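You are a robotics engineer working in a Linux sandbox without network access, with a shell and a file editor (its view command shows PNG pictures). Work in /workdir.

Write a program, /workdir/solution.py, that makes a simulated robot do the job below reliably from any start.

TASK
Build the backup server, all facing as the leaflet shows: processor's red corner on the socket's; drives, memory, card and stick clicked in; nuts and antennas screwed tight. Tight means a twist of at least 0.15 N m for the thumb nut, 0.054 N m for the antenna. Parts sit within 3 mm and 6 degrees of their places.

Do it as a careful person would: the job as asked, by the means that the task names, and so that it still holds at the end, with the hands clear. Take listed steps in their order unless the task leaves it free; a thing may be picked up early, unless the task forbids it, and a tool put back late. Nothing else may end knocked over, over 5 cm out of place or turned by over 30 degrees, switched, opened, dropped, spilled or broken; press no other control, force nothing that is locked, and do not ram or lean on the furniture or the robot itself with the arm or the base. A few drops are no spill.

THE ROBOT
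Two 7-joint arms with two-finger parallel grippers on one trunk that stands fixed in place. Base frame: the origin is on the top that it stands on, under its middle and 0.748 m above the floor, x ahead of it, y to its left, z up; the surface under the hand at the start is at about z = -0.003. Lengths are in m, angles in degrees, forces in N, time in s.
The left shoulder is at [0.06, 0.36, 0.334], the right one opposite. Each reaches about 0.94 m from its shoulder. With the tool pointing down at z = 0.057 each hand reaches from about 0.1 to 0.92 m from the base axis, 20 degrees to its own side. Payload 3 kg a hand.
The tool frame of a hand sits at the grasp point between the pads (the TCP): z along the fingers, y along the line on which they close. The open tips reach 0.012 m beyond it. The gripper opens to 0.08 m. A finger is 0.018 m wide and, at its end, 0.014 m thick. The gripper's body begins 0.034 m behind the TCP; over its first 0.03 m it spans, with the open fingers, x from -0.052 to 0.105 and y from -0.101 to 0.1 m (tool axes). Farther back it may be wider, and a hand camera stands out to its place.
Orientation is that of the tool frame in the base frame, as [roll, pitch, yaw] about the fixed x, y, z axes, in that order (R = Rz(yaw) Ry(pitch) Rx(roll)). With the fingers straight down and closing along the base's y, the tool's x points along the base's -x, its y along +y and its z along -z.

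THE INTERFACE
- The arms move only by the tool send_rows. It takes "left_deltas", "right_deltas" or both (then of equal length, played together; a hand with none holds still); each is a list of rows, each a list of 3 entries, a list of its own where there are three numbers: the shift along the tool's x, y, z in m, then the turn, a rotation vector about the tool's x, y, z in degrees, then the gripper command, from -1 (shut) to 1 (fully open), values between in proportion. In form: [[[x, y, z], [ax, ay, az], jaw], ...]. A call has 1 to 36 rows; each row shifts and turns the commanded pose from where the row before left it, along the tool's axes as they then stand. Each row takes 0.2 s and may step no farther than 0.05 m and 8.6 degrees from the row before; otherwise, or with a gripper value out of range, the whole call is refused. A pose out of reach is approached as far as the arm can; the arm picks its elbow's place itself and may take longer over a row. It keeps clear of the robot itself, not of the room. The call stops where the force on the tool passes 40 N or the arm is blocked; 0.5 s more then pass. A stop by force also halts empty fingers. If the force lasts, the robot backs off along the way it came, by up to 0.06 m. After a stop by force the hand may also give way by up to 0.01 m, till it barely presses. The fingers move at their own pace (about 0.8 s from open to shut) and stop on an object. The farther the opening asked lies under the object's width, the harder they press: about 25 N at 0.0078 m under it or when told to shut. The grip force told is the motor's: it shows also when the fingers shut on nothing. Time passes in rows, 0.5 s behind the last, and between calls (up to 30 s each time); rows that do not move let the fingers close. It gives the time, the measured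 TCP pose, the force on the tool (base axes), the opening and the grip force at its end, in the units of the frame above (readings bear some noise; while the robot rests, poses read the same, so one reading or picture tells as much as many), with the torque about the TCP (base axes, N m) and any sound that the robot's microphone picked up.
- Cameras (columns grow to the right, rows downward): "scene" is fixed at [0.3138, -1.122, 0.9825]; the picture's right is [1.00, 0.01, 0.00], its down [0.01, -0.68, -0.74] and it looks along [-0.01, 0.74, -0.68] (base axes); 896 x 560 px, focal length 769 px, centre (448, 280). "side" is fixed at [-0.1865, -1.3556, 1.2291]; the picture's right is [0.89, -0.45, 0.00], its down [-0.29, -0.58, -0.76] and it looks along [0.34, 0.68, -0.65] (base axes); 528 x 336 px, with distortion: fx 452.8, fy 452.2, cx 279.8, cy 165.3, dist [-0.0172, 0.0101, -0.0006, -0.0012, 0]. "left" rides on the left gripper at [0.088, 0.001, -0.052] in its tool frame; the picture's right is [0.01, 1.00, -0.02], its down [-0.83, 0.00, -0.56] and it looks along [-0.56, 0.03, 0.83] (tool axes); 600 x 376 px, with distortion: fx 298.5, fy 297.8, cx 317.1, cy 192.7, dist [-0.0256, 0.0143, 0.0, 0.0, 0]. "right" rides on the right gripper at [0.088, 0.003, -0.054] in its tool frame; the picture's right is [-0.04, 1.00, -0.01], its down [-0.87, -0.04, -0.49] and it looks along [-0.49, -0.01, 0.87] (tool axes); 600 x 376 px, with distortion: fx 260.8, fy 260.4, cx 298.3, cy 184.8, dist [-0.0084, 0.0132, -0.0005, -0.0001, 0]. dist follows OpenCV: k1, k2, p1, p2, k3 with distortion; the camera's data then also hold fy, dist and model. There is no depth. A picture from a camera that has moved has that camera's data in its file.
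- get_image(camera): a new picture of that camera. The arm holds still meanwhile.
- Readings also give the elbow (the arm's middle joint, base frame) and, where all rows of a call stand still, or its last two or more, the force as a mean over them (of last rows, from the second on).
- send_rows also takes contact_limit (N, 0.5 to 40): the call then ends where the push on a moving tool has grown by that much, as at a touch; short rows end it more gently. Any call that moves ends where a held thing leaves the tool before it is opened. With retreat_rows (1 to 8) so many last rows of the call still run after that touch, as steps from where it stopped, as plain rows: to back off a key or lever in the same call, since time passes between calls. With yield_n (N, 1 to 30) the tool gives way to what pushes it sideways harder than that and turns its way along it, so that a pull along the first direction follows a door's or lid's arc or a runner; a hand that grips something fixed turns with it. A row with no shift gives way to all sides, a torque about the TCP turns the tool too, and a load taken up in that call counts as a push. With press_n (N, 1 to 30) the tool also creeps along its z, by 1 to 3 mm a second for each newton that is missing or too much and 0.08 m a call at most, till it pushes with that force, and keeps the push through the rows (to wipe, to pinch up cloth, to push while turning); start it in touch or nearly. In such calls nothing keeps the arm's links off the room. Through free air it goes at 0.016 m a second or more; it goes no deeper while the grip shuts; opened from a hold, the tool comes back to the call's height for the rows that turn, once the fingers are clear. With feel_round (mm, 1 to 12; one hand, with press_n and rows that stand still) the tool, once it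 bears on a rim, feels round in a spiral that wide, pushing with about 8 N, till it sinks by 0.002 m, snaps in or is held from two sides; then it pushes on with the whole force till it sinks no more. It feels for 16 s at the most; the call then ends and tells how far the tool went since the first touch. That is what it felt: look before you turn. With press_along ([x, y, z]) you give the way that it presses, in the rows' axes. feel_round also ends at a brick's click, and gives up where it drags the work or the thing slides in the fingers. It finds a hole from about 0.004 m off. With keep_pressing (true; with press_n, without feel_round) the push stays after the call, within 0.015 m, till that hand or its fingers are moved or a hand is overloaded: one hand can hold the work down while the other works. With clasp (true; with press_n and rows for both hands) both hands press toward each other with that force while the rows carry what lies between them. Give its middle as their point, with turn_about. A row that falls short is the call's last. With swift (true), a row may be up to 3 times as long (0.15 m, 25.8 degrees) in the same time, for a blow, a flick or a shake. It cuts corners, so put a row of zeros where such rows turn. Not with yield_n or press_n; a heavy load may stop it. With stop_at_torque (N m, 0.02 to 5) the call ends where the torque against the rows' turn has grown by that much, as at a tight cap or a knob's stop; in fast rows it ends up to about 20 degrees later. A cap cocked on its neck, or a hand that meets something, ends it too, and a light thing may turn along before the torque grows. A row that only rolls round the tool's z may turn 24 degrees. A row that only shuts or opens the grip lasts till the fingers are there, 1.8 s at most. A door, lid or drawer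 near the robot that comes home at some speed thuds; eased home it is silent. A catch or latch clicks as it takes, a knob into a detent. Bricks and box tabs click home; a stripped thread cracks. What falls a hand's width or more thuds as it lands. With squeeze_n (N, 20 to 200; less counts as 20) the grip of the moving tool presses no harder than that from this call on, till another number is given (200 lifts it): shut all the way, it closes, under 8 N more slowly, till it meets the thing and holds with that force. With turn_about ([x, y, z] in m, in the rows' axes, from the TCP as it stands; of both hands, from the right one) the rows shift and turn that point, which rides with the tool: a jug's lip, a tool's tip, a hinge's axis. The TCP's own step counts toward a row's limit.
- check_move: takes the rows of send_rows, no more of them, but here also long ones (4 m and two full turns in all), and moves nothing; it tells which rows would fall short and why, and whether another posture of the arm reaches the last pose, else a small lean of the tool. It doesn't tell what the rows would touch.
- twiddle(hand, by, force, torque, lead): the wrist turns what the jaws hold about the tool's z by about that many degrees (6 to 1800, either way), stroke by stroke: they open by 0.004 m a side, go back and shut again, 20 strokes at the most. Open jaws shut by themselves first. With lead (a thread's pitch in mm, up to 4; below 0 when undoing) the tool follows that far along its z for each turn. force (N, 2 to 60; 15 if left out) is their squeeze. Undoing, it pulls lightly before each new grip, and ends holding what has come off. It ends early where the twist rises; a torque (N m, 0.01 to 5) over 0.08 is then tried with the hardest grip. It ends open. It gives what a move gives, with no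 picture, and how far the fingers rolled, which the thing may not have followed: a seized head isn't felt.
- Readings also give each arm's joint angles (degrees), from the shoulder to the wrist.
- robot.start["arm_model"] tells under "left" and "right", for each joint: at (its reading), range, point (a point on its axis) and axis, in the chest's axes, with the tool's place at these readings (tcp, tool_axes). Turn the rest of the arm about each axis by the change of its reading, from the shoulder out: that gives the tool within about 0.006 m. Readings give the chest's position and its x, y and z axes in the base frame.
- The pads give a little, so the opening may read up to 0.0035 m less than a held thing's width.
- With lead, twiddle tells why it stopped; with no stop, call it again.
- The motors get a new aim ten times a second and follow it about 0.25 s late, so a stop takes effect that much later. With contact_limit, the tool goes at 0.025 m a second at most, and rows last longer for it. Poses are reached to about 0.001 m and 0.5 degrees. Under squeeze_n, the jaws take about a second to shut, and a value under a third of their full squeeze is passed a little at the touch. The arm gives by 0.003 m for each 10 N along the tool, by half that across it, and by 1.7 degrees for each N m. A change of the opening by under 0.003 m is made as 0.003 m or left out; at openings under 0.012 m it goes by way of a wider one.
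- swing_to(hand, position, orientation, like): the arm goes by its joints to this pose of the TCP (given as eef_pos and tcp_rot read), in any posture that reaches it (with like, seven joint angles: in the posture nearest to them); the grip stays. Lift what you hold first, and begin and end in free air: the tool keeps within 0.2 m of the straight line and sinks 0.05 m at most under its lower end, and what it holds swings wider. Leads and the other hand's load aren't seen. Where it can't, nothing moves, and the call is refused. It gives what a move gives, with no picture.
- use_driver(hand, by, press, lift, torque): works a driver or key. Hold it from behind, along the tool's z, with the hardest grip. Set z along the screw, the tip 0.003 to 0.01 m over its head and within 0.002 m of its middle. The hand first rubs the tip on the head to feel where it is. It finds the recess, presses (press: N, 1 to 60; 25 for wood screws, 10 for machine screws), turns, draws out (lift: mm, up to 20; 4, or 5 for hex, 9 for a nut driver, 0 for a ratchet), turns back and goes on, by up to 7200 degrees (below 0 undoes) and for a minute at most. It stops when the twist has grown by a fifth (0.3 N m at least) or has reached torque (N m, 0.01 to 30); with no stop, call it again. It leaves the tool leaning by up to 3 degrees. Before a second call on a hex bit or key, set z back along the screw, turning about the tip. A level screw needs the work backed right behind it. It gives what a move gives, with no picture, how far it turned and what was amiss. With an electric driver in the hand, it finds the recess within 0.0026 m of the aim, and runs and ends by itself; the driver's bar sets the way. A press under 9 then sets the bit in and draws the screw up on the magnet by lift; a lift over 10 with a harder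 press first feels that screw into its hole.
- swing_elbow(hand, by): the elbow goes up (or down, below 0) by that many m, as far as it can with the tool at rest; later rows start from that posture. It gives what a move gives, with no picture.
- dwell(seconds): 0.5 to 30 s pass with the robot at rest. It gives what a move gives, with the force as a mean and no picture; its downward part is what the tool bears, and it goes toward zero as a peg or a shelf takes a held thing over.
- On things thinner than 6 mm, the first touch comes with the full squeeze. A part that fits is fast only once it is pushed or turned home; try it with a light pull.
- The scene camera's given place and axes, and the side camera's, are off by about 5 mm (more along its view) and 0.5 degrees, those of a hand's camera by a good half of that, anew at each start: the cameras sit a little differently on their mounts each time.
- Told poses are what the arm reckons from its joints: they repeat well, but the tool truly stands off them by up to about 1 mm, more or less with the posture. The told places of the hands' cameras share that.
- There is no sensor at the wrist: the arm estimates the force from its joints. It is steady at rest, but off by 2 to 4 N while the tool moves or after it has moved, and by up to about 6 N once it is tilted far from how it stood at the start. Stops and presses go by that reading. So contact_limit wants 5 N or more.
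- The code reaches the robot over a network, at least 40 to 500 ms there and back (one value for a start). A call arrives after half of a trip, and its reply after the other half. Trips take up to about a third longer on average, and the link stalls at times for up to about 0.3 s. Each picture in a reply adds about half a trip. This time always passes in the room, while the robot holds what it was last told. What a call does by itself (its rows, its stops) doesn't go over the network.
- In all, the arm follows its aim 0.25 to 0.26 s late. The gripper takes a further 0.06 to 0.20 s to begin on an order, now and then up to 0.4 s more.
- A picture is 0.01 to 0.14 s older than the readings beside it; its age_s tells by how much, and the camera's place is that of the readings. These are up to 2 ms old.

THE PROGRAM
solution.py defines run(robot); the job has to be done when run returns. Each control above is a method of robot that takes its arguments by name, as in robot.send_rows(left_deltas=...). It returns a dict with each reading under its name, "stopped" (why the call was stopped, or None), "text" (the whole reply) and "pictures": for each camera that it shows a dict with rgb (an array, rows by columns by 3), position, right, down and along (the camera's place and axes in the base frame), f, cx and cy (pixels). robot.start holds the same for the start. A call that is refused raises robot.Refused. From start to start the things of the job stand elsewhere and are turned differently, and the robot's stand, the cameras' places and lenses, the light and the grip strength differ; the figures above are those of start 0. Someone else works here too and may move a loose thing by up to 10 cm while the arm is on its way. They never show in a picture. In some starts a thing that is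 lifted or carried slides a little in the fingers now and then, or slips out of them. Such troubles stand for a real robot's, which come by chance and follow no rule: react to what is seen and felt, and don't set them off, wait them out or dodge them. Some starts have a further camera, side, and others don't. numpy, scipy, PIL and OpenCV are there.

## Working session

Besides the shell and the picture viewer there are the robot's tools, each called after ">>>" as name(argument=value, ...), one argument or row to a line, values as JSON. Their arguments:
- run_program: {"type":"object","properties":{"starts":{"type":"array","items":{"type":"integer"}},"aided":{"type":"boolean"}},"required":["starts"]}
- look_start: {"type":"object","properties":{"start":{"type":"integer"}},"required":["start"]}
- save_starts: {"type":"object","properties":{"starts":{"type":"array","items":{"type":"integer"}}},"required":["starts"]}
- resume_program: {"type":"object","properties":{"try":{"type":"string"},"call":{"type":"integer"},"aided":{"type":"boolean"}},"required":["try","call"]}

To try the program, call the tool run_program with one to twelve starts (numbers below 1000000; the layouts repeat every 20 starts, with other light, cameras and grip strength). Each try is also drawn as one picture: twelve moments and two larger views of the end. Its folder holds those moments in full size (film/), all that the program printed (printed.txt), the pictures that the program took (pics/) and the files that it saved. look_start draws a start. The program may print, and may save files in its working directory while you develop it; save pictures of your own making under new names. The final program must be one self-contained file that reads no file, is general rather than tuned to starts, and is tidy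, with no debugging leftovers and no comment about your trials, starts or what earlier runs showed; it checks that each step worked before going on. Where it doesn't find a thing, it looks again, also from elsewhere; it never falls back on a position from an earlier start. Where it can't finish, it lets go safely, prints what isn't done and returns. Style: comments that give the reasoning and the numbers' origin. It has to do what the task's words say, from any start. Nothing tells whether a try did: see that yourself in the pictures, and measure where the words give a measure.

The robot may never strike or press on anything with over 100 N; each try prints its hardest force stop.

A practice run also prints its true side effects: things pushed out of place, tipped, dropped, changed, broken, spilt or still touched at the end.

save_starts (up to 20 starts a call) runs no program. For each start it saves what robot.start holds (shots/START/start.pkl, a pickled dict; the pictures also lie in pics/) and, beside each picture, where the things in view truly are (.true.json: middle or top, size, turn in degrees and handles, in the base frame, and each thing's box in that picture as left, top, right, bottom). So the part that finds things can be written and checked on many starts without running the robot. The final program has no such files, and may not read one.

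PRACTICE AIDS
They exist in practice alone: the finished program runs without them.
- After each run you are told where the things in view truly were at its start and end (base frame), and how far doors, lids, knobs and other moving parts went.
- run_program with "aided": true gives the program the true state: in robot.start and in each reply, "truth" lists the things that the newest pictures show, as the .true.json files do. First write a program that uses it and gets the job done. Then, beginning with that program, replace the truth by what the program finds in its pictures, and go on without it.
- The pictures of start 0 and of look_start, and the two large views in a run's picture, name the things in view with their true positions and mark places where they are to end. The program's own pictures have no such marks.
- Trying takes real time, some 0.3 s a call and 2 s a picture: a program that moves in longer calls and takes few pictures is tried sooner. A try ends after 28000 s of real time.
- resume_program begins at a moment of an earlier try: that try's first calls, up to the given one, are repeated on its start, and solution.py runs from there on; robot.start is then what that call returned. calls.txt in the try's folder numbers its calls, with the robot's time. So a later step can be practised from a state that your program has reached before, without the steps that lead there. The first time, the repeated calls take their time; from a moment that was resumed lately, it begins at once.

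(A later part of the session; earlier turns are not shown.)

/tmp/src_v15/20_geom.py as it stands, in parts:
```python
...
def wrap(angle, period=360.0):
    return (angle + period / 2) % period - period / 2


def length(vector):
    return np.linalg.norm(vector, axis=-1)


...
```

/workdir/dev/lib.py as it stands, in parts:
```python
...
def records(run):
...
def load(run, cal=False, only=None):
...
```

```bash
cd /workdir && cat src/50_arm.py
```

```text
# ---------------------------------------------------------------------------------------------
# An arm
# ---------------------------------------------------------------------------------------------

ROW_SHIFT, ROW_TURN, ROW_ROLL = 45.0, 8.0, 23.0      # a little inside the interface's limits
ROWS_A_CALL, WIDEST = 36, 80.0
WRIST_BEHIND_TCP, WRIST_CRANK = 207.0, 88.0          # from the arm's model
NEAREST = 320.0                                      # of the wrist to the shoulder; the elbow ends at 300
EASY_STRETCH, FULL_STRETCH = 690.0, 718.0            # from the shoulder to the forearm's end
OTHER_SHOULDER = 215.0                               # nearer to it, the wrist meets the other arm
TWIST_MIDDLE = -45.0                                 # the last joint runs from -209 to 119


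class Trouble(Exception):
    """Something did not go as planned; the text says what."""


def tool_pose(place, heading=0.0, pitch=0.0):
    """Fingers down. At heading 0 the camera is on the robot's side; a pitch below 0 lifts it."""
    return shift(*place) @ turn(z=heading) @ turn(y=180 - pitch)


def heading_of(pose):
    """The tool's turn about the vertical, apart from its lean."""
    return np.degrees(np.arctan2(-pose[0, 1] - pose[1, 0], pose[1, 1] - pose[0, 0]))


def line(start, end, step=ROW_SHIFT):
    way, roll = end[:3, 3] - start[:3, 3], rotvec(inverse(start) @ end)
    count = int(max(length(way) / step, length(roll) / (ROW_TURN if length(roll[:2]) > 1e-6 else ROW_ROLL))) + 1
    return [shift(*way * k / count) @ start @ turn(*roll * k / count) for k in range(1, count + 1)]


class Arm:
    def __init__(self, robot, name):
        self.robot, self.name = robot, name
        self.side = 1 if name == 'left' else -1
        self.reply = robot.start
        self.shoulder = 1000 * (np.array(robot.start['chest position']) + robot.start['arm_model'][name]['point'][0])
        self.aside = tool_pose((260, self.side * 690, 340), self.side * 60)
        self.opening = WIDEST
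        self.heard = None                               # of a catch: 'snap' as it takes, 'pop' as it lets go
        self.aim, self.trust = self.pose, 1
        self.mount = Mount()
        self.look()                                     # tells where the camera sits

    @property
    def pose(self):
        pose = shift(*1000 * np.array(self.reply[self.name + '_eef_pos']))
        pose[:3, :3] = Rotation.from_euler('xyz', self.reply[self.name + '_tcp_rot'], degrees=True).as_matrix()
        return pose

    @property
    def width(self):
        return 1000 * self.reply[self.name + '_gripper_width']

    @property
    def force(self):
        return np.array(self.reply[self.name + '_force'])

    @property
    def joints(self):
        return self.reply[self.name + '_joint angles']

    def call(self, control, **arguments):
        """Use a control. Gives the reason if it was stopped."""
        try:
            self.reply = getattr(self.robot, control)(**arguments)
        except self.robot.Refused as refusal:
            raise Trouble(str(refusal)) from refusal
        for sound in str(self.reply.get('heard')).split(', '):
            self.heard = sound if sound in ('snap', 'pop') else self.heard
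        if control != 'send_rows' or self.reply['stopped']:
            self.aim, self.trust = self.pose, 0
        if self.reply['stopped'] and 'asked' not in self.reply['stopped'] or self.reply.get('heard') and 'snap' not in self.reply['heard']: log('  STOP', str(self.reply['stopped'])[:110], self.reply.get('heard'), self.pose[:3, 3].round()) #dev
        return self.reply['stopped']

    def correct_aim(self):
        """Rows start from the commanded pose, which is not told; a free hand stands at it.

        The joints move in least steps, so one reading is some 0.3 mm off, and several are averaged.
        """
        off = inverse(self.aim) @ self.pose
        self.trust = 1 if (apart(self.aim, self.pose) > (2.5, 1.2)).any() else min(self.trust + 1, 4)
        self.aim = self.aim @ shift(*off[:3, 3] / self.trust) @ turn(*rotvec(off) / self.trust)

    def rows(self, poses, start):
        """One row for each pose, rounded as the robot rounds them so that no error adds up."""
        rows = []
        for pose in poses:
            step = inverse(start) @ pose
            move, roll = step[:3, 3].round(1), rotvec(step).round(1)
            rows.append([(move / 1000).tolist(), roll.tolist(), 2 * self.opening / WIDEST - 1])
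            start = start @ shift(*move) @ turn(*roll)
        return rows, start

    def follow(self, poses, step=ROW_SHIFT, free=True, **options):
        """Go through the poses on straight lines. Gives the reason if the arm was stopped."""
        while poses:
            poses = [pose for a, b in zip([self.aim] + poses, poses) for pose in line(a, b, step)]
            (rows, aim), poses = self.rows(poses[:ROWS_A_CALL], self.aim), poses[ROWS_A_CALL:]
            stopped = self.call('send_rows', **{self.name + '_deltas': rows}, **options)
            if stopped:
                return stopped
            self.aim = aim
            if free:
                self.correct_aim()
            if poses and (apart(self.aim, aim) > (6, 2.5)).any():
                return 'the hand fell short'
        return None

    def move(self, poses, step=ROW_SHIFT):
        """Go through free air, and make sure of the arrival."""
        for way in (poses, poses[-1:]):
            stopped = self.follow(way, step)
            off = apart(self.pose, poses[-1]).max()
            if stopped or off > 15:
                break
            if off < 2.5:
                return
        raise Trouble(stopped or 'the hand fell short')

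    def rise(self, height):
        """Go straight up; leaning outwards and at last by the joints, if the arm is in its own way."""
        above = shift(z=height) @ self.aim
        for pose in (above, self.eased(above)):
            self.follow([pose], 6)
            if apart(self.pose, pose).max() < 15:
                return
        self.swing(pose, self.joints)

    def roll(self, angle, lead=0.0):
        """Turn about the tool's z, and follow a thread of that lead."""
        stopped = self.follow([self.aim @ shift(z=lead * part / 360) @ turn(z=part) for part in (angle / 2, angle)],
                              free=False)
        if stopped:
            raise Trouble(stopped)

    def feel_to(self, pose, step, limit):
        """Go straight towards the pose till the push has grown by the limit (N). True at a touch."""
        way = unit((pose - self.aim)[:3, 3])
        stopped = self.follow([pose], step, free=False, contact_limit=limit)
        if stopped and 'the force on the tool' not in stopped:      # a hard touch may pass 40 N for a moment
            raise Trouble(stopped)
        if stopped and 'as was asked' in stopped:                   # the commanded pose stays on the line
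            self.aim, self.trust = shift(*way * (way @ (self.pose - pose)[:3, 3])) @ pose, 1
        return bool(stopped)

    def lean_on(self, pose):
        """Aim at a pose beyond a touch: the arm gives like a spring. True if that has passed its limit of 40 N."""
        stopped = self.follow([pose, pose], 2, free=False)
        if stopped and 'the force on the tool' not in stopped:
            raise Trouble(stopped)
        return bool(stopped)

    def press(self, upon, depth):
        """Push straight down on the line under that pose, aiming `depth` under the present height.

        The arm gives twice as much along the tool as across it, so a leaning tool has to aim aside, too.
        """
        give = UP + upon[2, 2] * upon[:3, 2]
        return self.lean_on(shift(*(self.pose - upon)[2, 3] * UP - depth * give / give[2]) @ upon)

    def posture(self, pose, shoulder=None):
        """Joint angles to aim at: the elbow up, where it has most room, or else the shoulder at that bearing."""
        bearing = float(np.degrees(self.polar(pose)[0]))
        shoulder = bearing if shoulder is None else shoulder
        return [-self.side * shoulder, -20, -self.side * (bearing - shoulder), 140, 0, 60,
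                float(TWIST_MIDDLE + self.side * self.twist(pose))]

    def swing(self, pose, like=None):
        """Go there by the joints. False, with nothing moved, if the robot finds no way."""
        angles = Rotation.from_matrix(pose[:3, :3]).as_euler('xyz', degrees=True)
        try:
            self.call('swing_to', hand=self.name, position=(pose[:3, 3] / 1000).tolist(), orientation=angles.tolist(),
                      like=list(like or self.posture(pose)))
        except Trouble:
            log('  NO SWING', np.round(self.joints)) #dev
            return False
        return True

    def bend_wrist(self):
        """With the hand nearly in line with the forearm, twiddle jerks by some mm; a lower elbow bends the wrist."""
        if self.joints[5] < 20:
            self.call('swing_elbow', hand=self.name, by=-0.035)
            log('  elbow', np.round(self.joints), quiet=True) #dev

    def set_jaws(self, opening):
        self.opening = min(opening, WIDEST)
        self.follow([self.aim], free=False)

    def polar(self, pose):
        """A pose as bearing and distance from the shoulder, height, unwrapped heading and lean."""
        place, wrist = pose[:3, 3] - self.shoulder, self.wrist(pose)
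        middle = np.degrees(np.arctan2(wrist[1], wrist[0])) + self.side * TWIST_MIDDLE
        heading = middle + wrap(heading_of(pose) - middle)
        lean = rotvec(pose @ inverse(tool_pose(place, heading)))
        return np.r_[np.arctan2(place[1], place[0]), length(place[:2]), pose[2, 3], heading, lean]

    def wrist(self, pose):
        return (pose[:3, 3] - WRIST_BEHIND_TCP * pose[:3, 2] - self.shoulder)[:2]

    def twist(self, pose):
        """About how far the last joint is from the middle of its range."""
        return wrap(heading_of(pose) - np.degrees(np.arctan2(*self.wrist(pose)[::-1])) - self.side * TWIST_MIDDLE)

    def stretch(self, pose):
        """The distance from the shoulder to the forearm's end, which is cranked off the tool's axis."""
        x, y, z = apply(inverse(pose), self.shoulder)
        return np.hypot(np.hypot(x, y) - WRIST_CRANK, z + WRIST_BEHIND_TCP)

    def strain(self, pose):
        """The level shift that would bring the wrist into easy reach, and clear of the other arm."""
        own = self.wrist(pose)
        other = own + (0, 2 * self.shoulder[1])
        return (unit(own) * (max(NEAREST - length(own), 0) - max(self.stretch(pose) - EASY_STRETCH, 0))
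                + unit(other) * max(OTHER_SHOULDER - length(other), 0))

    def effort(self, pose):
        """A cost that grows towards the limits of elbow and last joint."""
        if self.stretch(pose) > FULL_STRETCH:
            return np.inf
        distance, twist = length(self.wrist(pose)), abs(self.twist(pose))
        return (2 * length(self.strain(pose)) + 3 * max(0, 285 - distance)
                + 0.02 * distance + 0.03 * twist + 2 * max(0, twist - 130))

    def eased(self, pose, part=1.0):
        """The pose with the tool leant about the TCP so that the wrist is in easy reach."""
        strain = self.strain(pose)
        lean = part * np.degrees(np.arcsin(min(length(strain) / WRIST_BEHIND_TCP, 0.7)))
        return nudged(pose, np.r_[0, 0, 0, lean * np.cross(UP, np.r_[unit(strain), 0])], pose[:3, 3])

    def raised(self, pose, height, farther):
        """An easy pose over the one given: at that height at least, and that much farther from the shoulder."""
        outwards = unit((pose[:3, 3] - self.shoulder)[:2])
        return self.eased(shift(*farther * outwards, max(height - pose[2, 3], 0)) @ pose)

    def route(self, start, end, height=0.0):
        """Up to that height at least, round the shoulder (turning as the last joint allows), and down."""
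        a, b = self.polar(start), self.polar(end)
        corners = [a, *(np.r_[over[:2], max(over[2], height), over[3:]] for over in (a, b)), b]
        poses = []
        for one, other in zip(corners, corners[1:]):
            change = other - one
            way = length([change[0] * max(a[1], b[1]), change[1], change[2]])
            count = int(np.ceil(max(way / ROW_SHIFT, length(change[3:]) / ROW_TURN) * 1.02 - 1e-3))
            for bearing, distance, z, heading, *lean in np.linspace(one, other, count + 1)[1:]:
                place = np.r_[self.shoulder[:2] + distance * np.array([np.cos(bearing), np.sin(bearing)]), z]
                away = min(length(place - pose[:3, 3]) for pose in (start, end))
                poses.append(self.eased(shift(*place) @ turn(*lean) @ tool_pose((0, 0, 0), heading), min(away / 60, 1)))
        return poses or [end]

    def reaches(self, poses):
        """Whether the arm can go through the poses from where it is."""
        picked = [poses[i] for i in sorted(set(np.linspace(len(poses) - 1, 0, ROWS_A_CALL).round().astype(int)))]
        try:
            reply = self.robot.check_move(**{self.name + '_deltas': self.rows(picked, self.aim)[0]})
        except self.robot.Refused:
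            return False
        return 'fall short' not in reply['text']

    def hand(self, pose, opening):
        return [Body(PALM, pose), Body(CAMERA, pose @ self.mount.pose)] + fingers(pose, opening)

    def look(self):
        return View(self.robot.get_image(camera=self.name)['pictures'][self.name], self.mount, self.pose, self.width)

    def viewpoint(self, target, distance, heading, slant):
        """The tool's pose whose camera looks at the target, `slant` degrees off straight down."""
        camera = self.mount.pose
        pose = tool_pose((0, 0, 0), heading, slant - np.degrees(np.arctan2(-camera[0, 2], camera[2, 2])))
        return shift(*target - apply(pose @ camera, [0, 0, distance])) @ pose
```

```bash
cd /workdir && cat src/48_scene.py
```

```text
# ---------------------------------------------------------------------------------------------
# What is known of the things on the table
# ---------------------------------------------------------------------------------------------

class Part:
    def __init__(self, kind):
        self.kind = kind
        self.body = None            # None while it is not found
        self.first = None           # its body in the first pictures
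        self.last_seen = None       # its place when it was lost
        self.seat = None            # its pose on the server, once it has entered its seat
        self.home = False
        self.turned = 0             # how far it has been screwed on
        self.thread = 0             # and how far it runs freely
        self.passed_over = 0        # how often no hand got at it
        self.trust = 0.0            # in the way that it faces, once it has been taken
        self.doubted = 0            # how often it was not clearly seen in its seat
        self.tried = []             # each (arm, hold) that has been chosen for it
        self.missed = []            # where the fingertips were when a grasp failed
        self.dragged = []           # the places that it has been drawn towards
        self.refuted = []           # the places where a closer look or a grasp did not find it

    @property
    def was_lost(self):
        return self.last_seen is not None

    def sits_at(self, place):
        return self.seat is not None and length(self.seat[:2, 3] / self.body.scale - place) < 8

    def lose(self):
        self.last_seen, self.body, self.seat, self.trust = self.body.middle, None, None, 0.0

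    def refute(self):
        self.refuted.append(self.body.middle)
        self.lose()

    def odds(self, place):
        """0 to 1: how far a place is to be believed. Few things bounce or roll farther than 100 mm."""
        near = np.interp(length((place - self.last_seen)[:2]), (80, 220), (1, 0.8)) if self.was_lost else 1
        return near * 0.8 ** sum(length(place - other) < 12 for other in self.refuted)


class Scene:
    def __init__(self, shoulders):
        self.server = self.first_server = self.ground = None
        self.table = -np.inf        # its height
        self.fixed = [Body(TRUNK, np.eye(4))] + [Body(COLUMN, shift(*shoulder)) for shoulder in shoulders]
        self.other_hand = []        # while it holds out a part
        self.parts = [Part(kind) for kind in PLAINEST_FIRST for _ in kind.places]
        self.first_backdrops, self.holders = [], []
        self.set_down = []          # the open places used so far; one may have been on a mat's edge

    def bodies(self, *but):
        found = [part.body for part in self.parts if part not in but] + [self.server] + self.fixed + self.other_hand
        return [body for body in found if body is not None and body not in but]

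    def room(self, bodies, but=None):
        """The least gap to anything. Fingers and parts may go down to the table, the rest stays over the holders."""
        heights = [one.bottom - self.table - (HOLDER_TOP if one.shape in (PALM, CAMERA) else -4) for one in bodies]
        return min(heights + [one.gap(other) for one in bodies for other in self.bodies(but)])

    def open_place(self, shoulder, but):
        """A place in easy reach that is far from all things. The floor looks like the table, so it is well inside."""
        grid = level((200, 480, -400, 400), self.table + 15, 10)
        to_border = cv2.distanceTransform(np.uint8(self.ground > 0), cv2.DIST_L2, 3) * MAP_STEP
        rooms = [read_map(to_border, WORK_AREA, grid), 200 - abs(length((grid - shoulder)[..., :2]) - 500),
                 *(body.distance(grid) for body in self.bodies(but)), *(body.distance(grid) - 10 for body in self.holders),
                 *(length(grid - place) + 25 for place in self.set_down[-2:])]
        self.set_down.append(grid.reshape(-1, 3)[np.min(rooms, axis=0).argmax()])
        return self.set_down[-1][:2]

    def seat(self, kind, place, angle):
        return shift(*np.r_[place, kind.floor] * self.server.scale) @ turn(z=kind.yaw + angle)

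    def free_places(self, kind):
        return [place for place in kind.places if not any(part.kind is kind and part.sits_at(place) for part in self.parts)]

    def put_server(self, server):
        self.server = server
        for part in self.parts:
            if part.seat is not None:
                part.body = part.body.at(server.pose @ part.seat)

    def support(self, view, held):
        """The share of the outlines of the server and the parts in it that the picture bears out."""
        bodies = [self.server] + [part.body for part in self.parts if part.home]
        edges = [edges for body in bodies for edges in edges_of(body, [view], self.bodies(body, held), 3)]
        return best_step(edges, leeway(0.3, 0.1), 3, 10)[1] if edges else 0.0

    def settled(self, body):
        """The body laid level, and on the table, a mat or the pedestal if it is near one of these."""
        axes = body.pose[:3, :3].T
        upmost = max([*axes, *-axes], key=lambda axis: axis[2])
        body = body.spun(np.degrees(np.arccos(min(upmost[2], 1))), unit(np.cross(upmost, UP)))
        over = min(body.bottom - self.table - np.array([0, MAT, PEDESTAL]) * body.scale, key=abs)
        return body.at(shift(z=-over * (abs(over) < 5)) @ body.pose)

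    def measure(self, body, views, others, doubt, aslant=False):
        """The fit of a part that is some `doubt` mm off. Even if it may lie aslant, level is likelier."""
        yaw = 75 * doubt / body.shape.radius
        starts, fits = [body], []
        if aslant:
            for lean in (7, 3):     # its top is what showed its colour, so that stays in place
                top = shift(*body.middle[:2], body.corners[:, 2].max())
                body, score = fit(body, views, leeway_about(top, body, (doubt, doubt, 3, lean, lean, yaw)), others, 100)
            starts, fits = starts + [body], [(body, score - 0.08)]
        return best(fits + [fit(self.settled(start), views, leeway(doubt, 0.4, 0, yaw), others) for start in starts])

    def credit(self, kind, body, views, known):
        """A factor for the share of a part's outline that shows."""
        if kind is PROCESSOR and lean_of(body.pose) < 140:      # pedestal and socket are squares, too
            return np.interp(front_shown(kind, body, views, known), (-0.3, 0.1), (0.6, 1))
        black_on_dark = kind.colour == 'black' and self.server.hides(body.middle[None], -1e4 * UP)[0]
        return 1.3 if black_on_dark else 1.0

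    def search(self, kind, views, area, known, attitudes):
        """Parts of that kind that rest level in the area, apart from the known bodies, as (body, merit).

        Colour proposes them, and their edges have to bear them out.
        """
        scale, floors = self.server.scale, [0, MAT] + [PEDESTAL] * (kind is PROCESSOR)
        margin = 6 if kind is CELL else -1                          # any bluish edge could pass for the cell
        weight, proposed, found = read_map(self.ground, WORK_AREA, level(area, 0)), [], []
        for floor, attitude in itertools.product(floors, attitudes):
            depths = kind.depths if lean_of(attitude) < 45 else (3 if kind.tight else 1,)
            body = resting(kind, scale, attitude, self.table + floor * scale)
            proposed += guesses(body, kind.colour, depths, views, area, weight)
        free = (guess for guess in sorted(proposed, key=lambda guess: -guess[1]) if stands_free(guess[0], known, margin))
        for body, contrast in itertools.islice(free, (4 + 2 * len(kind.places)) * len(floors)):
            yaws = (0, 45, 90, 135) if kind is CELL else (0,)       # a mere glint may be all of its colour
            body, score = best(self.measure(faced(kind, body.spun(yaw), views, known), views, known, 2.0) for yaw in yaws)
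            inside = read_map(self.ground, WORK_AREA, body.middle[None, None]).item()
            found.append((body, score * np.sqrt(min(contrast / 0.3, 1)) * inside * self.credit(kind, body, views, known)))
            body.note = contrast, score #dev
        return found

    def find_parts(self, views):
        """Look for each part, standing and then lying."""
        for kind in PLAINEST_FIRST:
            stages, found = [(UPRIGHT, 1.0), (kind.fallen, 0.9)], []
            for part in [part for part in self.parts if part.kind is kind]:
                known = self.bodies()
                while stages and best(found)[1] < SURE:
                    attitudes, prior = stages.pop(0)
                    found += [(body, prior * merit) for body, merit in self.search(kind, views, WORK_AREA, known, attitudes)]
                body, merit = best(found)
                if merit > LIKELY:
                    part.first = part.body = faced(kind, body, views, known)
                    found = [pair for pair in found if stands_free(pair[0], [body], 3)]
                    if kind not in (HEAT_SINK, FAN, NUT) and lean_of(body.pose) < 20:
                        self.holders.append(holder_of(body))
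                log('  found', kind.name, round(merit, 2), len(stages), part.body and (np.array(body.note), six(body.pose), true_error(part)), quiet=merit > .45) #dev

    def backdrop(self, view):
        things = [(self.server, self.first_server), *((part.body, part.first) for part in self.parts if part.body),
                  *((body, None) for body in self.fixed)]
        return Backdrop(view, things, self.table)

    def new_places(self, kind, backdrops, area):
        """The places at which most is new, in lumps of a part's size."""
        grid = np.array([level(area, self.table + z, 6) for z in range(3, 140, 6)])
        weight = np.maximum(read_map(self.ground, WORK_AREA, grid[0]), 0.3)
        new = gaussian_filter(weight * news_at(backdrops, grid)[0].clip(0) ** 2, kind.shape.radius / 18)
        peaks = (new == maximum_filter(new, 5)) & (new > 0.002)
        return grid[peaks][np.argsort(-new[peaks])[:6]]

    def fit_anyhow(self, kind, place, backdrops):
        """The part that best explains what is new round the place, as (body, merit)."""
        views, known, scale, fits = [one.view for one in backdrops], self.bodies(), self.server.scale, []
        spread = (2.5, 2.5, 2.5, *[100 / kind.shape.radius] * 3)
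        for body in tumbled(Body(kind.shape, shift(*place - kind.shape.middle * scale), scale), backdrops, known, self.table):
            ends = sorted([body, likenesses(kind, body, True)[0]], key=lambda one: lean_of(one.pose))
            ends = ends[:1] if kind.ends or kind.underside or kind is CELL else ends    # upright, unless colours say otherwise
            starts = [faced(kind, one, views, known, True) for one in ends]
            starts += [body.at(starts[0].pose @ shift(z=plug)) for plug in (-13, 13) if kind is STICK]  # it hardly shows
            fits += [fit(one, views, leeway_about(shift(*one.middle), one, spread), known, 100) for one in starts]
        body, score = self.measure(faced(kind, best(fits)[0], views, known, True), views, known, 1.0, True)
        body.note = -1, score #dev
        afloat = min(body.bottom - self.table - MAT, *(body.gap(other) for other in known + self.holders))
        return body, score * self.credit(kind, body, views, known) * np.interp(afloat, (5, 15), (1, 0.4))

    def search_anew(self, part, views, area):
        """Like `search`, for a part that has been moved or has fallen: also aslant, in a seat or on other things."""
        if len(views) < 2:
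            return []
        kind, known, seated = part.kind, self.bodies(), []
        backdrops = [self.backdrop(view).compared(self.first_backdrops) for view in views]
        for place in self.free_places(kind):
            home = Body(kind.shape, self.server.pose @ self.seat(kind, place, 0), self.server.scale)
            body, score = fit(faced(kind, home, views, known, True), views, leeway(0.4, 2, 1.5, 0.5), known)
            seated.append((body, score * self.credit(kind, body, views, known)))
            body.note = -2, score #dev
        resting_level = self.search(kind, views, area, known, UPRIGHT + kind.fallen)    # maybe back at its first place
        anyhow = [self.fit_anyhow(kind, place, backdrops) for place in self.new_places(kind, backdrops, area)]
        return [(body, merit * novelty(kind, body, backdrops, unchanged) * part.odds(body.middle))
                for found, unchanged in ((seated, 0.3), (resting_level, 0.75), (anyhow, 0)) for body, merit in found]

    def note_seat(self, part):
        """A part that has dropped squarely into a seat is pushed home there."""
        kind = part.kind
        for place, angle in itertools.product(self.free_places(kind), range(0, 360, kind.period)):
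            seat = self.seat(kind, place, angle)
            off = inverse(self.server.pose @ seat) @ part.body.pose
            if length(off[:2, 3]) < 2.5 and -3 < off[2, 3] < kind.depth - kind.entry and length(rotvec(off)) < 16:
                part.seat = seat @ shift(z=max(off[2, 3], 0))
        self.put_server(self.server)
```

```bash
cd /workdir && cat dev/calls.py && cat dev/twids.py && python3 dev/calls.py 051_start302 972 992 | cut -c1-330
```

```text
exec(open('/workdir/dev/lib.py').read())
run, n0, n1 = sys.argv[1], int(sys.argv[2]), int(sys.argv[3])
n = -1
for name, kw, r in records('/workdir/runs/' + run):
    if isinstance(r, dict): n += 1
    if not n0 <= n <= n1: continue
    if not isinstance(r, dict): print('  ', name, r[:300]); continue
    h = kw.get('hand') or ('left' if 'left_deltas' in kw else 'right')
    if name == 'check_move': print(n, name, h, r['text'][:int(sys.argv[4]) if len(sys.argv) > 4 else 200].replace('\n', ' ')); continue
    if name == 'get_image': print(n, name); continue
    print(n, name, h, len(kw.get(h + '_deltas', [])), np.round(np.array(r[h + '_eef_pos']) * 1e3), np.round(r[h + '_tcp_rot']), np.round(r[h + '_joint angles']), r['stopped'], '|', r['text'].split('\n')[0][:int(sys.argv[4]) if len(sys.argv) > 4 else 200])
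exec(open('/workdir/dev/lib.py').read())
import re
out = []
for run in sorted(glob.glob('/workdir/runs/0[2-5]*/rec.pk')):
    run = os.path.dirname(run); f = open(run + '/rec.pk', 'rb'); R = []
    if run[14:] < '026': continue
    while True:
        try: r = pickle.load(f)
        except Exception: break
        if isinstance(r[2], dict) and 'left_eef_pos' in r[2]: R.append(r)
    for n, (name, kw, r) in enumerate(R):
        h = kw.get('hand') or ('left' if 'left_deltas' in kw else 'right')
        rows = kw.get(h + '_deltas') or [[[0] * 3, [0] * 3, 1]]
        roll = name == 'send_rows' and rows[0][2] == -1 and rows[0][1][2] > 9 and abs(rows[0][1][0]) + abs(rows[0][1][1]) < .01 and length(rows[0][0]) < .0005
        if name == 'twiddle' or roll:
            p = R[n - 1][2]; d = (np.array(r[h + '_eef_pos']) - p[h + '_eef_pos']) * 1e3
            out.append(dict(run=run[14:], n=n, name=name, d=d, stop=r['stopped'] or '', j=np.array(p[h + '_joint angles']), F=np.array(r[h + '_force']), w=r[h + '_gripper_width'] * 1e3, g=r[h + '_grasp_force'], z=r[h + '_eef_pos'][2] * 1e3, torque=kw.get('torque'), T=r[h + '_ft_torque'][2], dt=r['time'] - p['time'], pos=np.round(np.array(r[h + '_eef_pos']) * 1e3)))
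pickle.dump(out, open('/tmp/twids.pk', 'wb'))
972 send_rows right 1 [146.  23.  85.] [180.   1. -19.] [  9.  16.  59. 155. -39.  21. -56.] None | time: 1684.2
973 send_rows right 2 [145.  23.  84.] [-180.    0.   21.] [  2.  21.  65. 154. -49.  25. -89.] None | time: 1685.3
974 send_rows right 1 [145.  24.  85.] [-180.    0.   21.] [  3.  21.  64. 154. -49.  25. -88.] None | time: 1686.3
975 twiddle right 0 [144.  23.  85.] [180.   0. -19.] [ 10.  16.  59. 155. -39.  21. -55.] None | time: 1692.3
976 send_rows right 1 [145.  23.  85.] [180.   0. -19.] [ 10.  16.  59. 155. -39.  21. -56.] None | time: 1693.8
977 send_rows right 2 [144.  22.  85.] [-180.    0.   21.] [  3.  21.  65. 154. -49.  25. -89.] None | time: 1695.0
978 send_rows right 1 [146.  23.  85.] [-180.    0.   21.] [  3.  21.  65. 154. -48.  25. -89.] None | time: 1696.0
979 twiddle right 0 [146.  23.  85.] [180.   1. -20.] [ 10.  16.  59. 155. -39.  21. -56.] None | time: 1702.5
980 send_rows right 1 [146.  23.  85.] [180.   1. -20.] [ 10.  16.  59. 155. -39.  21. -56.] None | time: 1703.5
981 send_rows right 2 [146.  23.  85.] [180.   0.  21.] [  3.  21.  65. 154. -48.  25. -89.] None | time: 1704.6
982 send_rows right 1 [145.  23.  85.] [180.   0.  21.] [  3.  21.  65. 154. -48.  25. -90.] None | time: 1705.6
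983 twiddle right 0 [146.  23.  85.] [-180.    0.    7.] [  5.  19.  63. 154. -45.  24. -78.] the twist at the wrist rose to the torque asked for | time: 1718.4
984 send_rows right 1 [146.  23.  85.] [-180.    0.    7.] [  5.  19.  63. 154. -45.  24. -78.] None | time: 1720.1
985 send_rows right 2 [146.  23.  85.] [-180.    0.   21.] [  3.  21.  65. 154. -48.  25. -89.] None | time: 1721.2
986 send_rows right 1 [146.  24.  85.] [180.   0.  21.] [  3.  21.  64. 154. -48.  25. -89.] None | time: 1722.2
987 twiddle right 0 [144.  21.  88.] [180.   0.   8.] [  4.  18.  65. 154. -44.  24. -79.] the force on the tool passed its limit at 172 N (the readings are from after the stop); the commanded pose is now the measured one | time: 1730.1
988 send_rows right 1 [134.  22.  85.] [-180.    1.    8.] [  5.  19.  64. 154. -46.  24. -77.] stopped in row 1 (right hand): the force on the tool passed its limit at 221 N (the readings are from after the stop); the commanded pose is now the measured one | time: 1734.7
989 send_rows right 1 [134.  21.  85.] [-180.    1.    8.] [  5.  19.  64. 155. -46.  24. -77.] None | time: 1735.9
990 send_rows right 8 [133.  22. 132.] [-180.    1.    8.] [-22.  19.  94. 156. -37.  30. -83.] None | time: 1738.2
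991 check_move right every row is in reach
992 send_rows right 1 [146.  24. 150.] [-180.    0.    1.] [-30.  20. 101. 155. -37.  34. -77.] None | time: 1740.0
```

```bash
cd /workdir && cat dev/lib.py dev/log.py dev/rec.py && ls runs | tail -30
```

```text
import glob, pickle, sys, time, os
os.environ['OPENBLAS_NUM_THREADS']='1'
for f in sorted(glob.glob('/workdir/src/*.py')): exec(compile(open(f).read(), f, 'exec'))
cv2.setNumThreads(1)
np.set_printoptions(precision=2, suppress=True, linewidth=200)
def records(run):
    f = open(run + '/rec.pk', 'rb'); out = []
    while True:
        try: out.append(pickle.load(f))
        except Exception: break
    files = [p for p in sorted(glob.glob(run + '/pics/*.png'), key=lambda p: int(p.split('/')[-1].split('_')[0])) if not p.split('/')[-1].startswith('000')]; k = 0
    for name, kw, rep in out:
        if isinstance(rep, dict):
            for c, p in rep['pictures'].items():
                if name == 'start': p['file'] = run + '/pics/000_%s.png' % c
                elif k < len(files): p['file'] = files[k]; assert c in files[k], (c, files[k]); k += 1
    return out
def load(run, cal=False, only=None):
    mounts = {'left': Mount(), 'right': Mount()}; views = []; truth = {}
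    if cal:
        P, S, M = pickle.load(open(run + '/cal.pk', 'rb'))[:3]; load.server = Body(SERVER, P, S)
        for h in M: mounts[h].error = M[h]
    for n, (name, kw, rep) in enumerate(r for r in records(run) if isinstance(r[2], dict)):
        if not isinstance(rep, dict): continue
        if 'left_eef_pos' in rep: st = rep
        for t in rep.get('truth') or []:
            if 'centre' in t and not any(k[0] == t['name'] and length(np.subtract(k[1], t['centre'])) < .004 for k in truth): truth[t['name'], tuple(t['centre'])] = t
        for h, p in rep['pictures'].items():
            if h in mounts and 'file' in p and (only is None or n in only or len(mounts[h].readings) < 12):
                T = shift(*np.array(st[h + '_eef_pos']) * 1000); T[:3, :3] = Rotation.from_euler('xyz', st[h + '_tcp_rot'], degrees=True).as_matrix()
                v = View({**p, 'rgb': cv2.imread(p['file'])[:, :, ::-1]}, mounts[h], T, st[h + '_gripper_width'] * 1000); v.hand = h; v.file = p['file']; v.truth = rep.get('truth'); v.state = st; v.n = n; views.append(v)
    return [v for v in views if only is None or v.n in only], mounts, list(truth.values())
def survey_run(s): return [r for r in glob.glob('/workdir/runs/00[789]_start%d' % s)][0]
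def draw(view, bodies, sc=2, crop=None, others=(), gamma=0.6):
    im = cv2.resize((255 * (view.rgb[:, :, ::-1] / 255) ** gamma).astype(np.uint8), None, fx=sc, fy=sc, interpolation=cv2.INTER_CUBIC)
    for b in bodies:
        for u in view.pixels(b.world(b.shape.points[view.outline(b, [o for o in list(bodies) + list(others) if o is not b])])):
            cv2.circle(im, tuple(np.round(((u + 0.5) * sc - 0.5) * 16).astype(int).tolist()), 10, (255, 0, 255), -1, cv2.LINE_AA, 4)
    if crop: im = cv2.getRectSubPix(im, crop, tuple(np.clip(np.round(view.pixels(bodies[0].middle) * sc), 0, np.array(im.shape[1::-1]) - 1)))
    return np.ascontiguousarray(im[::-1, ::-1])
def sheet(name, ims, cols):
    ims = list(ims)
    while len(ims) % cols: ims.append(np.zeros_like(ims[0]))
    cv2.imwrite('/workdir/v/%s.png' % name, np.vstack([np.hstack(ims[i:i + cols]) for i in range(0, len(ims), cols)]))
def pmap(f, xs):
    import multiprocessing as mp
    with mp.Pool(2) as p: return p.map(f, xs, 1)
def true_parts(T, S):
    out = []
    for t in T:
        for k in LEAFLET_ORDER:
            if k.name == t['name'] and t['tilt'] < 20:
                out.append((k, Body(k.shape, shift(t['centre'][0] * 1e3, t['centre'][1] * 1e3, t['foot_top_z'][0] * 1e3) @ turn(z=t['yaw'] + k.yaw), S)))
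    return out
def six(T): return np.r_[T[:3, 3], rotvec(T)].round(1)
def log(*a, quiet=False): print(*a)
def true_error(*a): return ''

np.set_printoptions(precision=2, suppress=True, linewidth=200)
def start_log(robot):
    global REC, LOG
    REC = Recorder(robot); LOG = open('log.txt', 'w'); return REC
def log(*a, quiet=False):
    print('%s%d' % ('~' * bool(quiet), REC.n), *a, file=LOG, flush=True)
def six(T): return np.r_[T[:3, 3], rotvec(T)].round(1)
def dump_cal(job): _pk.dump((job.scene.server.pose, job.scene.server.scale, {a.name: a.mount.error for a in job.arms}, {a.name: a.mount.white for a in job.arms}), open('cal.pk', 'wb'))
def true_error(part, body=None):
    body = body or part.body
    t = min([t for t in REC.truth or [] if t['name'] == part.kind.name], key=lambda t: length(np.array(t['centre']) * 1e3 - body.middle), default=None)
    true_error.size = length(np.array(t['centre']) * 1e3 - body.middle) if t else 0
    if t: return '%s y%d t%d' % (((np.array(t['centre']) * 1e3 - body.middle) @ body.pose[:3, :3]).round(1), 0 if part.kind.tight else round(wrap(t['yaw'] + part.kind.yaw - yaw_of(body.pose), part.kind.period)), t['tilt'])
def show(job, name):
    a = job.grip.arm; r = a.reply
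    log("  " + name, six(job.off_seat())[:3], (r['stopped'] or '').split('): ')[-1][:40], r.get('heard') or '', r.get('fingers rolled') or '', quiet=name == "twiddle" and not r["stopped"])
class TimeUp(BaseException): pass
CAP = 3000
_log = log
def log(*a, quiet=False):
    _log(*a, quiet=quiet)
    if REC.t > CAP: raise TimeUp()
_run = run
def run(robot):
    try: _run(robot)
    except TimeUp: print('TIME UP'); _log('TIME UP')
    _log('END %ds' % REC.t)
SEEN = {}
def note_truth(job):
    T = REC.truth or []; srv = [t for t in T if t['name'] == 'backup server']
    if not srv or job.scene.server is None: return
    S = srv[0]['size'][0] / .28; B = shift(srv[0]['centre'][0] * 1e3, srv[0]['centre'][1] * 1e3, srv[0]['foot_top_z'][0] * 1e3) @ turn(z=srv[0]['yaw'])
    for k in LEAFLET_ORDER:
        for i, place in enumerate(k.places):
            for t in T:
                if t['name'] == k.name:
                    off = apply(inverse(B), np.array(t['centre']) * 1e3) - np.r_[place, k.floor + k.shape.middle[2]] * S
                    if length(off) < 13: SEEN[k.name, i] = off, 0 if k.tight else wrap(t['yaw'] - srv[0]['yaw'], k.period), 0 if k is CELL else t['tilt']
_look = Job.look
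def look_(job, arm):
    v = _look(job, arm); note_truth(job); return v
Job.look = look_
_build = Job.build
def build_(job):
    _build(job)
    if REC.truth:
        x, y = job.scene.server.middle[:2]; job.sweep(job.working, (x - 40, x + 60), (y - 70, y + 70))
        bad = [(k.name, i, *([s[0].round(1).tolist(), round(s[1]), s[2]] if s else ['missing'])) for k in LEAFLET_ORDER for i in range(len(k.places)) for s in [SEEN.get((k.name, i))] if not s or length(s[0]) > 2.6 or abs(s[1]) > 4 or s[2] > 4]
        _log('VERDICT', bad or 'good')
Job.build = build_
def dump_case(job, part, views, area):
    P = lambda b: b and b.pose; sc = job.scene
    _pk.dump(dict(n=REC.n, part=sc.parts.index(part), pics=[v.n for v in views], area=area, server=sc.server.pose, fixed=sc.fixed[-1].pose, first_pics=[b.view.n for b in sc.first_backdrops],
                  parts=[(P(p.first), P(p.body), p.seat, p.last_seen, p.home) for p in sc.parts]), open('cases.pk', 'ab'))
_alook = Arm.look
def alook_(arm):
    v = _alook(arm); v.n = REC.n; return v
Arm.look = alook_

import pickle as _pk, time as _time
class Recorder:
    def __init__(self, robot):
        self._r = robot; self.Refused = robot.Refused; self.start = robot.start; self._f = open('rec.pk', 'wb'); self.n = 0; self.t = 0; self.truth = robot.start.get('truth')
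        self._save('start', {}, robot.start)
    def _save(self, name, kw, rep):
        if isinstance(rep, dict): rep = {**rep, 'pictures': {c: {k: v for k, v in p.items() if k != 'rgb'} for c, p in rep.get('pictures', {}).items()}}
        _pk.dump((name, kw, rep), self._f); self._f.flush()
    def __getattr__(self, name):
        def f(**kw):
            try: rep = getattr(self._r, name)(**kw)
            except self._r.Refused as e:
                self._save(name, kw, 'REFUSED ' + str(e)); raise
            self._save(name, kw, rep); self.n += 1; self.t = rep.get('time', self.t)
            if rep.get('truth'): self.truth = rep['truth']
            return rep
        return f
046_start246
046_start249
046_start251
046_start253
046_start256
046_start258
046_start259
047_start246
048_start246
049_start246
050_start246
050_start280
050_start281
050_start283
050_start284
050_start286
050_start287
050_start290
050_start291
050_start292
051_start302
051_start303
051_start306
051_start307
051_start309
051_start312
051_start315
051_start317
051_start318
051_start319
```

```bash
cd /workdir && cat > dev/twid2.py <<'E'
exec(open('/workdir/dev/lib.py').read())
seqs = []
for run in sorted(glob.glob('/workdir/runs/0[2-5]*/rec.pk')):
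    run = os.path.dirname(run); f = open(run + '/rec.pk', 'rb'); R = []
    if run[14:] < '026': continue
    while True:
        try: r = pickle.load(f)
        except Exception: break
        if isinstance(r[2], dict) and 'left_eef_pos' in r[2]: R.append(r)
    cur = None
    for n, (name, kw, r) in enumerate(R):
        if name != 'twiddle': continue
        h = kw['hand']; p = R[n - 1][2]
        pos = np.array(p[h + '_eef_pos']) * 1e3
        e = dict(run=run[14:], n=n, by=kw['by'], torque=kw['torque'], stop=r['stopped'] or '', rolled=r.get('fingers rolled'), dt=r['time'] - p['time'], j=np.array(p[h + '_joint angles']), pos=pos,
                 d=np.array(r[h + '_eef_pos']) * 1e3 - pos, dyaw=wrap(p[h + '_tcp_rot'][2] - r[h + '_tcp_rot'][2]), text=r['text'], w=r[h + '_gripper_width'] * 1e3)
        if cur is None or length(cur[-1]['pos'][:2] - pos[:2]) > 10 or n - cur[-1]['n'] > 12: cur = []; seqs.append(cur)
        cur.append(e)
pickle.dump(seqs, open('/tmp/twid2.pk', 'wb'))
E
python3 dev/twid2.py; python3 - <<'E'
import pickle, numpy as np, collections
S = pickle.load(open('/tmp/twid2.pk','rb'))
print(len(S))
print(S[5][-1]['text'][-900:])
def code(e): return 'T' if 'torque asked' in e['stop'] else 's' if 'slip' in e['stop'] else 'F' if e['stop'] else '.'
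for nut in (True, False):
    C = collections.Counter(''.join(map(code, s)).lstrip('.') for s in S if (s[0]['torque'] > .15) == nut)
    print(nut, C)
    print(' free strokes', collections.Counter((s[0]['by'], len(s) - len(''.join(map(code, s)).lstrip('.'))) for s in S if (s[0]['torque'] > .15) == nut).most_common(30))
    last = [s[-1] for s in S if (s[0]['torque'] > .15) == nut and ''.join(map(code, s)).endswith('TT')]
    print(' last roll', np.percentile([e['dyaw'] for e in last], [0, 5, 25, 50, 75, 95, 99, 100]).round(1), 'dt', np.percentile([e['dt'] for e in last], [0, 5, 50, 95, 100]).round(1))
E
```

```text
Traceback (most recent call last):
  File "/workdir/dev/twid2.py", line 15, in <module>
    e = dict(run=run[14:], n=n, by=kw['by'], torque=kw['torque'], stop=r['stopped'] or '', rolled=r.get('fingers rolled'), dt=r['time'] - p['time'], j=np.array(p[h + '_joint angles']), pos=pos,
                                                    ~~^^^^^^^^^^
KeyError: 'torque'
Traceback (most recent call last):
  File "<stdin>", line 2, in <module>
FileNotFoundError: [Errno 2] No such file or directory: '/tmp/twid2.pk'
```

```bash
cd /workdir && python3 - <<'E'
exec(open('/workdir/dev/lib.py').read())
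r = records('/workdir/runs/051_start302')[0][2]
print(r['arm_model']['right']['range'])
E
grep -n "thread\|PITCH" src/30_models.py
```

```text
[[-164.0, 164.0], [-99.0, 99.0], [-164.0, 164.0], [6.0, 174.0], [-164.0, 164.0], [-33.0, 179.0], [-209.0, 119.0]]
18:PITCH = 0.8                         # of an M5 thread
77:    thread: tuple = (0, 0)  # the least and the most degrees by which a screwed part is run down
126:    headings=30, fallen=FLAT + UPSIDE_DOWN, thread=(1440, 2160), tight=0.15)
130:    headings=30, thread=(720, 720), tight=0.054)
```

```bash
cd /workdir && sed -i "s/if name != 'twiddle': continue/if name != 'twiddle' or 'torque' not in kw: continue/" dev/twid2.py && python3 dev/twid2.py; cat > /tmp/a.py <<'E'
import pickle, numpy as np, collections
S = pickle.load(open('/tmp/twid2.pk','rb'))
print(len(S))
print(S[5][-1]['text'][-500:])
def code(e): return 'T' if 'torque asked' in e['stop'] else 's' if 'slip' in e['stop'] else 'F' if e['stop'] else '.'
S = [s for s in S if s[0]['run'] >= '034']
for nut in (True, False):
    C = collections.Counter(''.join(map(code, s)).lstrip('.') for s in S if (s[0]['torque'] > .15) == nut)
    print(nut, C)
    print(' free strokes', collections.Counter((s[0]['by'], len(s) - len(''.join(map(code, s)).lstrip('.'))) for s in S if (s[0]['torque'] > .15) == nut).most_common(30))
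    last = [s[-1] for s in S if (s[0]['torque'] > .15) == nut and ''.join(map(code, s)).endswith('TT')]
    print(' last roll', np.percentile([e['dyaw'] for e in last], [0, 5, 25, 50, 75, 95, 99, 100]).round(1), 'dt', np.percentile([e['dt'] for e in last], [0, 5, 50, 95, 100]).round(1))
E
python3 /tmp/a.py
```

```text
316
 119.9]
right_force: [-0.2, -2.1, -2.5]
right_mean force: [-0.29, -2.22, -2.64]
right_ft_torque: [-0.1, 0.03, -0.22]
right_gripper_width: 0.0084
right_grasp_force: 0.0
right_joint angles: [12.5, -60.5, -56.9, 142.3, -47.1, 84.3, 41.7]
right_elbow: [-0.172, -0.482, 0.5291]
chest position: [0.0001, 0.0001, 0.3338]
chest axes: [[1.0, 0.0, 0.0], [0.0, 1.0, 0.0], [0.0, 0.0, 1.0]]
head pan, tilt: [-11.6, 62.5]
fingers rolled: 21.0
strokes: 2
stopped: the twist at the wrist rose to the torque asked for
True Counter({'TT': 120, 'F': 8, '': 1, 'T.T.TT': 1, 'T.TT': 1, 'TF': 1})
 free strokes [((120, 1), 29), ((120, 2), 22), ((120, 3), 15), ((120, 4), 12), ((120, 0), 7), ((120, 6), 6), ((120, 5), 5), ((120, 7), 5), ((90, 1), 3), ((120, 14), 2), ((120, 15), 2), ((40, 9), 2), ((120, 9), 2), ((120, 25), 1), ((90, 10), 1), ((40, 4), 1), ((90, 12), 1), ((120, 17), 1), ((90, 2), 1), ((40, 14), 1), ((40, 1), 1), ((120, 8), 1), ((40, 19), 1), ((90, 16), 1), ((90, 13), 1), ((90, 6), 1), ((90, 5), 1), ((90, 14), 1), ((90, 7), 1), ((40, 16), 1)]
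 last roll [ 0.4  2.5  6.9 15.9 25.6 38.6 41.6 42.9] dt [11.8 12.2 13.  16.3 16.6]
False Counter({'TT': 119, 'F': 1, 'T.TT': 1})
 free strokes [((120, 4), 42), ((120, 1), 33), ((120, 2), 20), ((120, 3), 19), ((120, 5), 3), ((120, 0), 2), ((90, 3), 1), ((90, 4), 1)]
 last roll [ 0.8  1.8  3.3  4.3  6.5 16.5 21.4 66.1] dt [11.3 11.8 12.3 13.  16.6]
```

```bash
cd /workdir && cat >> /tmp/a.py <<'E'
print()
for s in S:
    c = ''.join(map(code, s))
    if c.lstrip('.') != 'TT':
        e = s[-1]; print(e['run'], e['n'], c[-14:], e['by'], round(e['torque'], 2), e['j'].round(), e['pos'].round(), round(e['dt'], 1), e['stop'][:70])
# elbow distribution
for lo, hi in ((0, 130), (130, 140), (140, 145), (145, 150), (150, 155), (155, 180)):
    E = [e for s in S for e in s if lo <= e['j'][3] < hi]
    print(lo, hi, len([s for s in S if lo <= s[-1]['j'][3] < hi]), len(E), 'jump>2', sum(np.linalg.norm(e['d'][:2]) > 2 for e in E), 'T', sum(code(e) == 'T' for e in E))
E
python3 /tmp/a.py | tail -22 | cut -c1-250
```

```text
 last roll [ 0.8  1.8  3.3  4.3  6.5 16.5 21.4 66.1] dt [11.3 11.8 12.3 13.  16.6]

039_start161 512 .............. 120 0.25 [49. 39.  7. 99. -6. 42. 49.] [ 440. -188.   91.] 8.7 
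039_start169 441 F 120 0.25 [-27. -16. 113. 157.  44.  22.  14.] [148.  -6.  87.] 2.3 the wrist has no room to roll
039_start169 526 .............F 120 0.25 [-15.  24.  80. 156. -54.  30.  82.] [148.  -5. 102.] 2.4 the jaws are shut, and hold nothing
039_start169 612 .............F 120 0.25 [-15.  27.  80. 156. -57.  32.  85.] [148.  -5. 101.] 2.4 the jaws are shut, and hold nothing
039_start169 671 ....T.T.TT 40 0.25 [ -9.  28.  73. 155. -61.  31. -28.] [147.  -5.  86.] 13.0 the twist at the wrist rose to the torque asked for
039_start172 451 .............F 120 0.25 [  12.    9.   52.  152.  -20.   23. -121.] [220.  26. 108.] 2.4 the jaws are shut, and hold nothing
039_start172 541 .............F 120 0.25 [  11.   10.   53.  152.  -21.   23. -120.] [220.  26. 107.] 2.7 the jaws are shut, and hold nothing
039_start172 623 .............F 120 0.25 [   8.   11.   55.  152.  -22.   24. -119.] [220.  27. 107.] 2.4 the jaws are shut, and hold nothing
040_start185 447 F 120 0.09 [-42.  25.  82. 157. -53.  31. -98.] [296. -70. 104.] 7.5 the force on the tool passed its limit at 42 N (the readings are from 
040_start196 445 .F 90 0.25 [ 13.  24.  55. 148. -51.  26. -54.] [150. -49.  73.] 1.0 the force on the tool passed its limit at 123 N (the readings are from
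041_start216 537 ....T.TT 120 0.09 [   4.   15.   48.  145.  -26.   27. -116.] [312.  22. 110.] 13.3 the twist at the wrist rose to the torque asked for
046_start244 467 .....T.TT 120 0.25 [  12.   35.   45.  126.  -44.   36. -106.] [332. 109.  79.] 13.4 the twist at the wrist rose to the torque asked for
051_start302 744 ............TF 40 0.25 [  3.  21.  64. 154. -48.  25. -89.] [146.  24.  85.] 7.9 the force on the tool passed its limit at 172 N (the readings are from
051_start312 360 ..F 120 0.25 [-24.  29.  76. 156. -63.  32.  89.] [218.  28.  87.] 1.0 the force on the tool passed its limit at 44 N (the readings are from 
0 130 50 244 jump>2 2 T 99
130 140 35 191 jump>2 2 T 70
140 145 40 197 jump>2 3 T 80
145 150 40 255 jump>2 12 T 80
150 155 50 280 jump>2 5 T 92
155 180 38 215 jump>2 11 T 68
```

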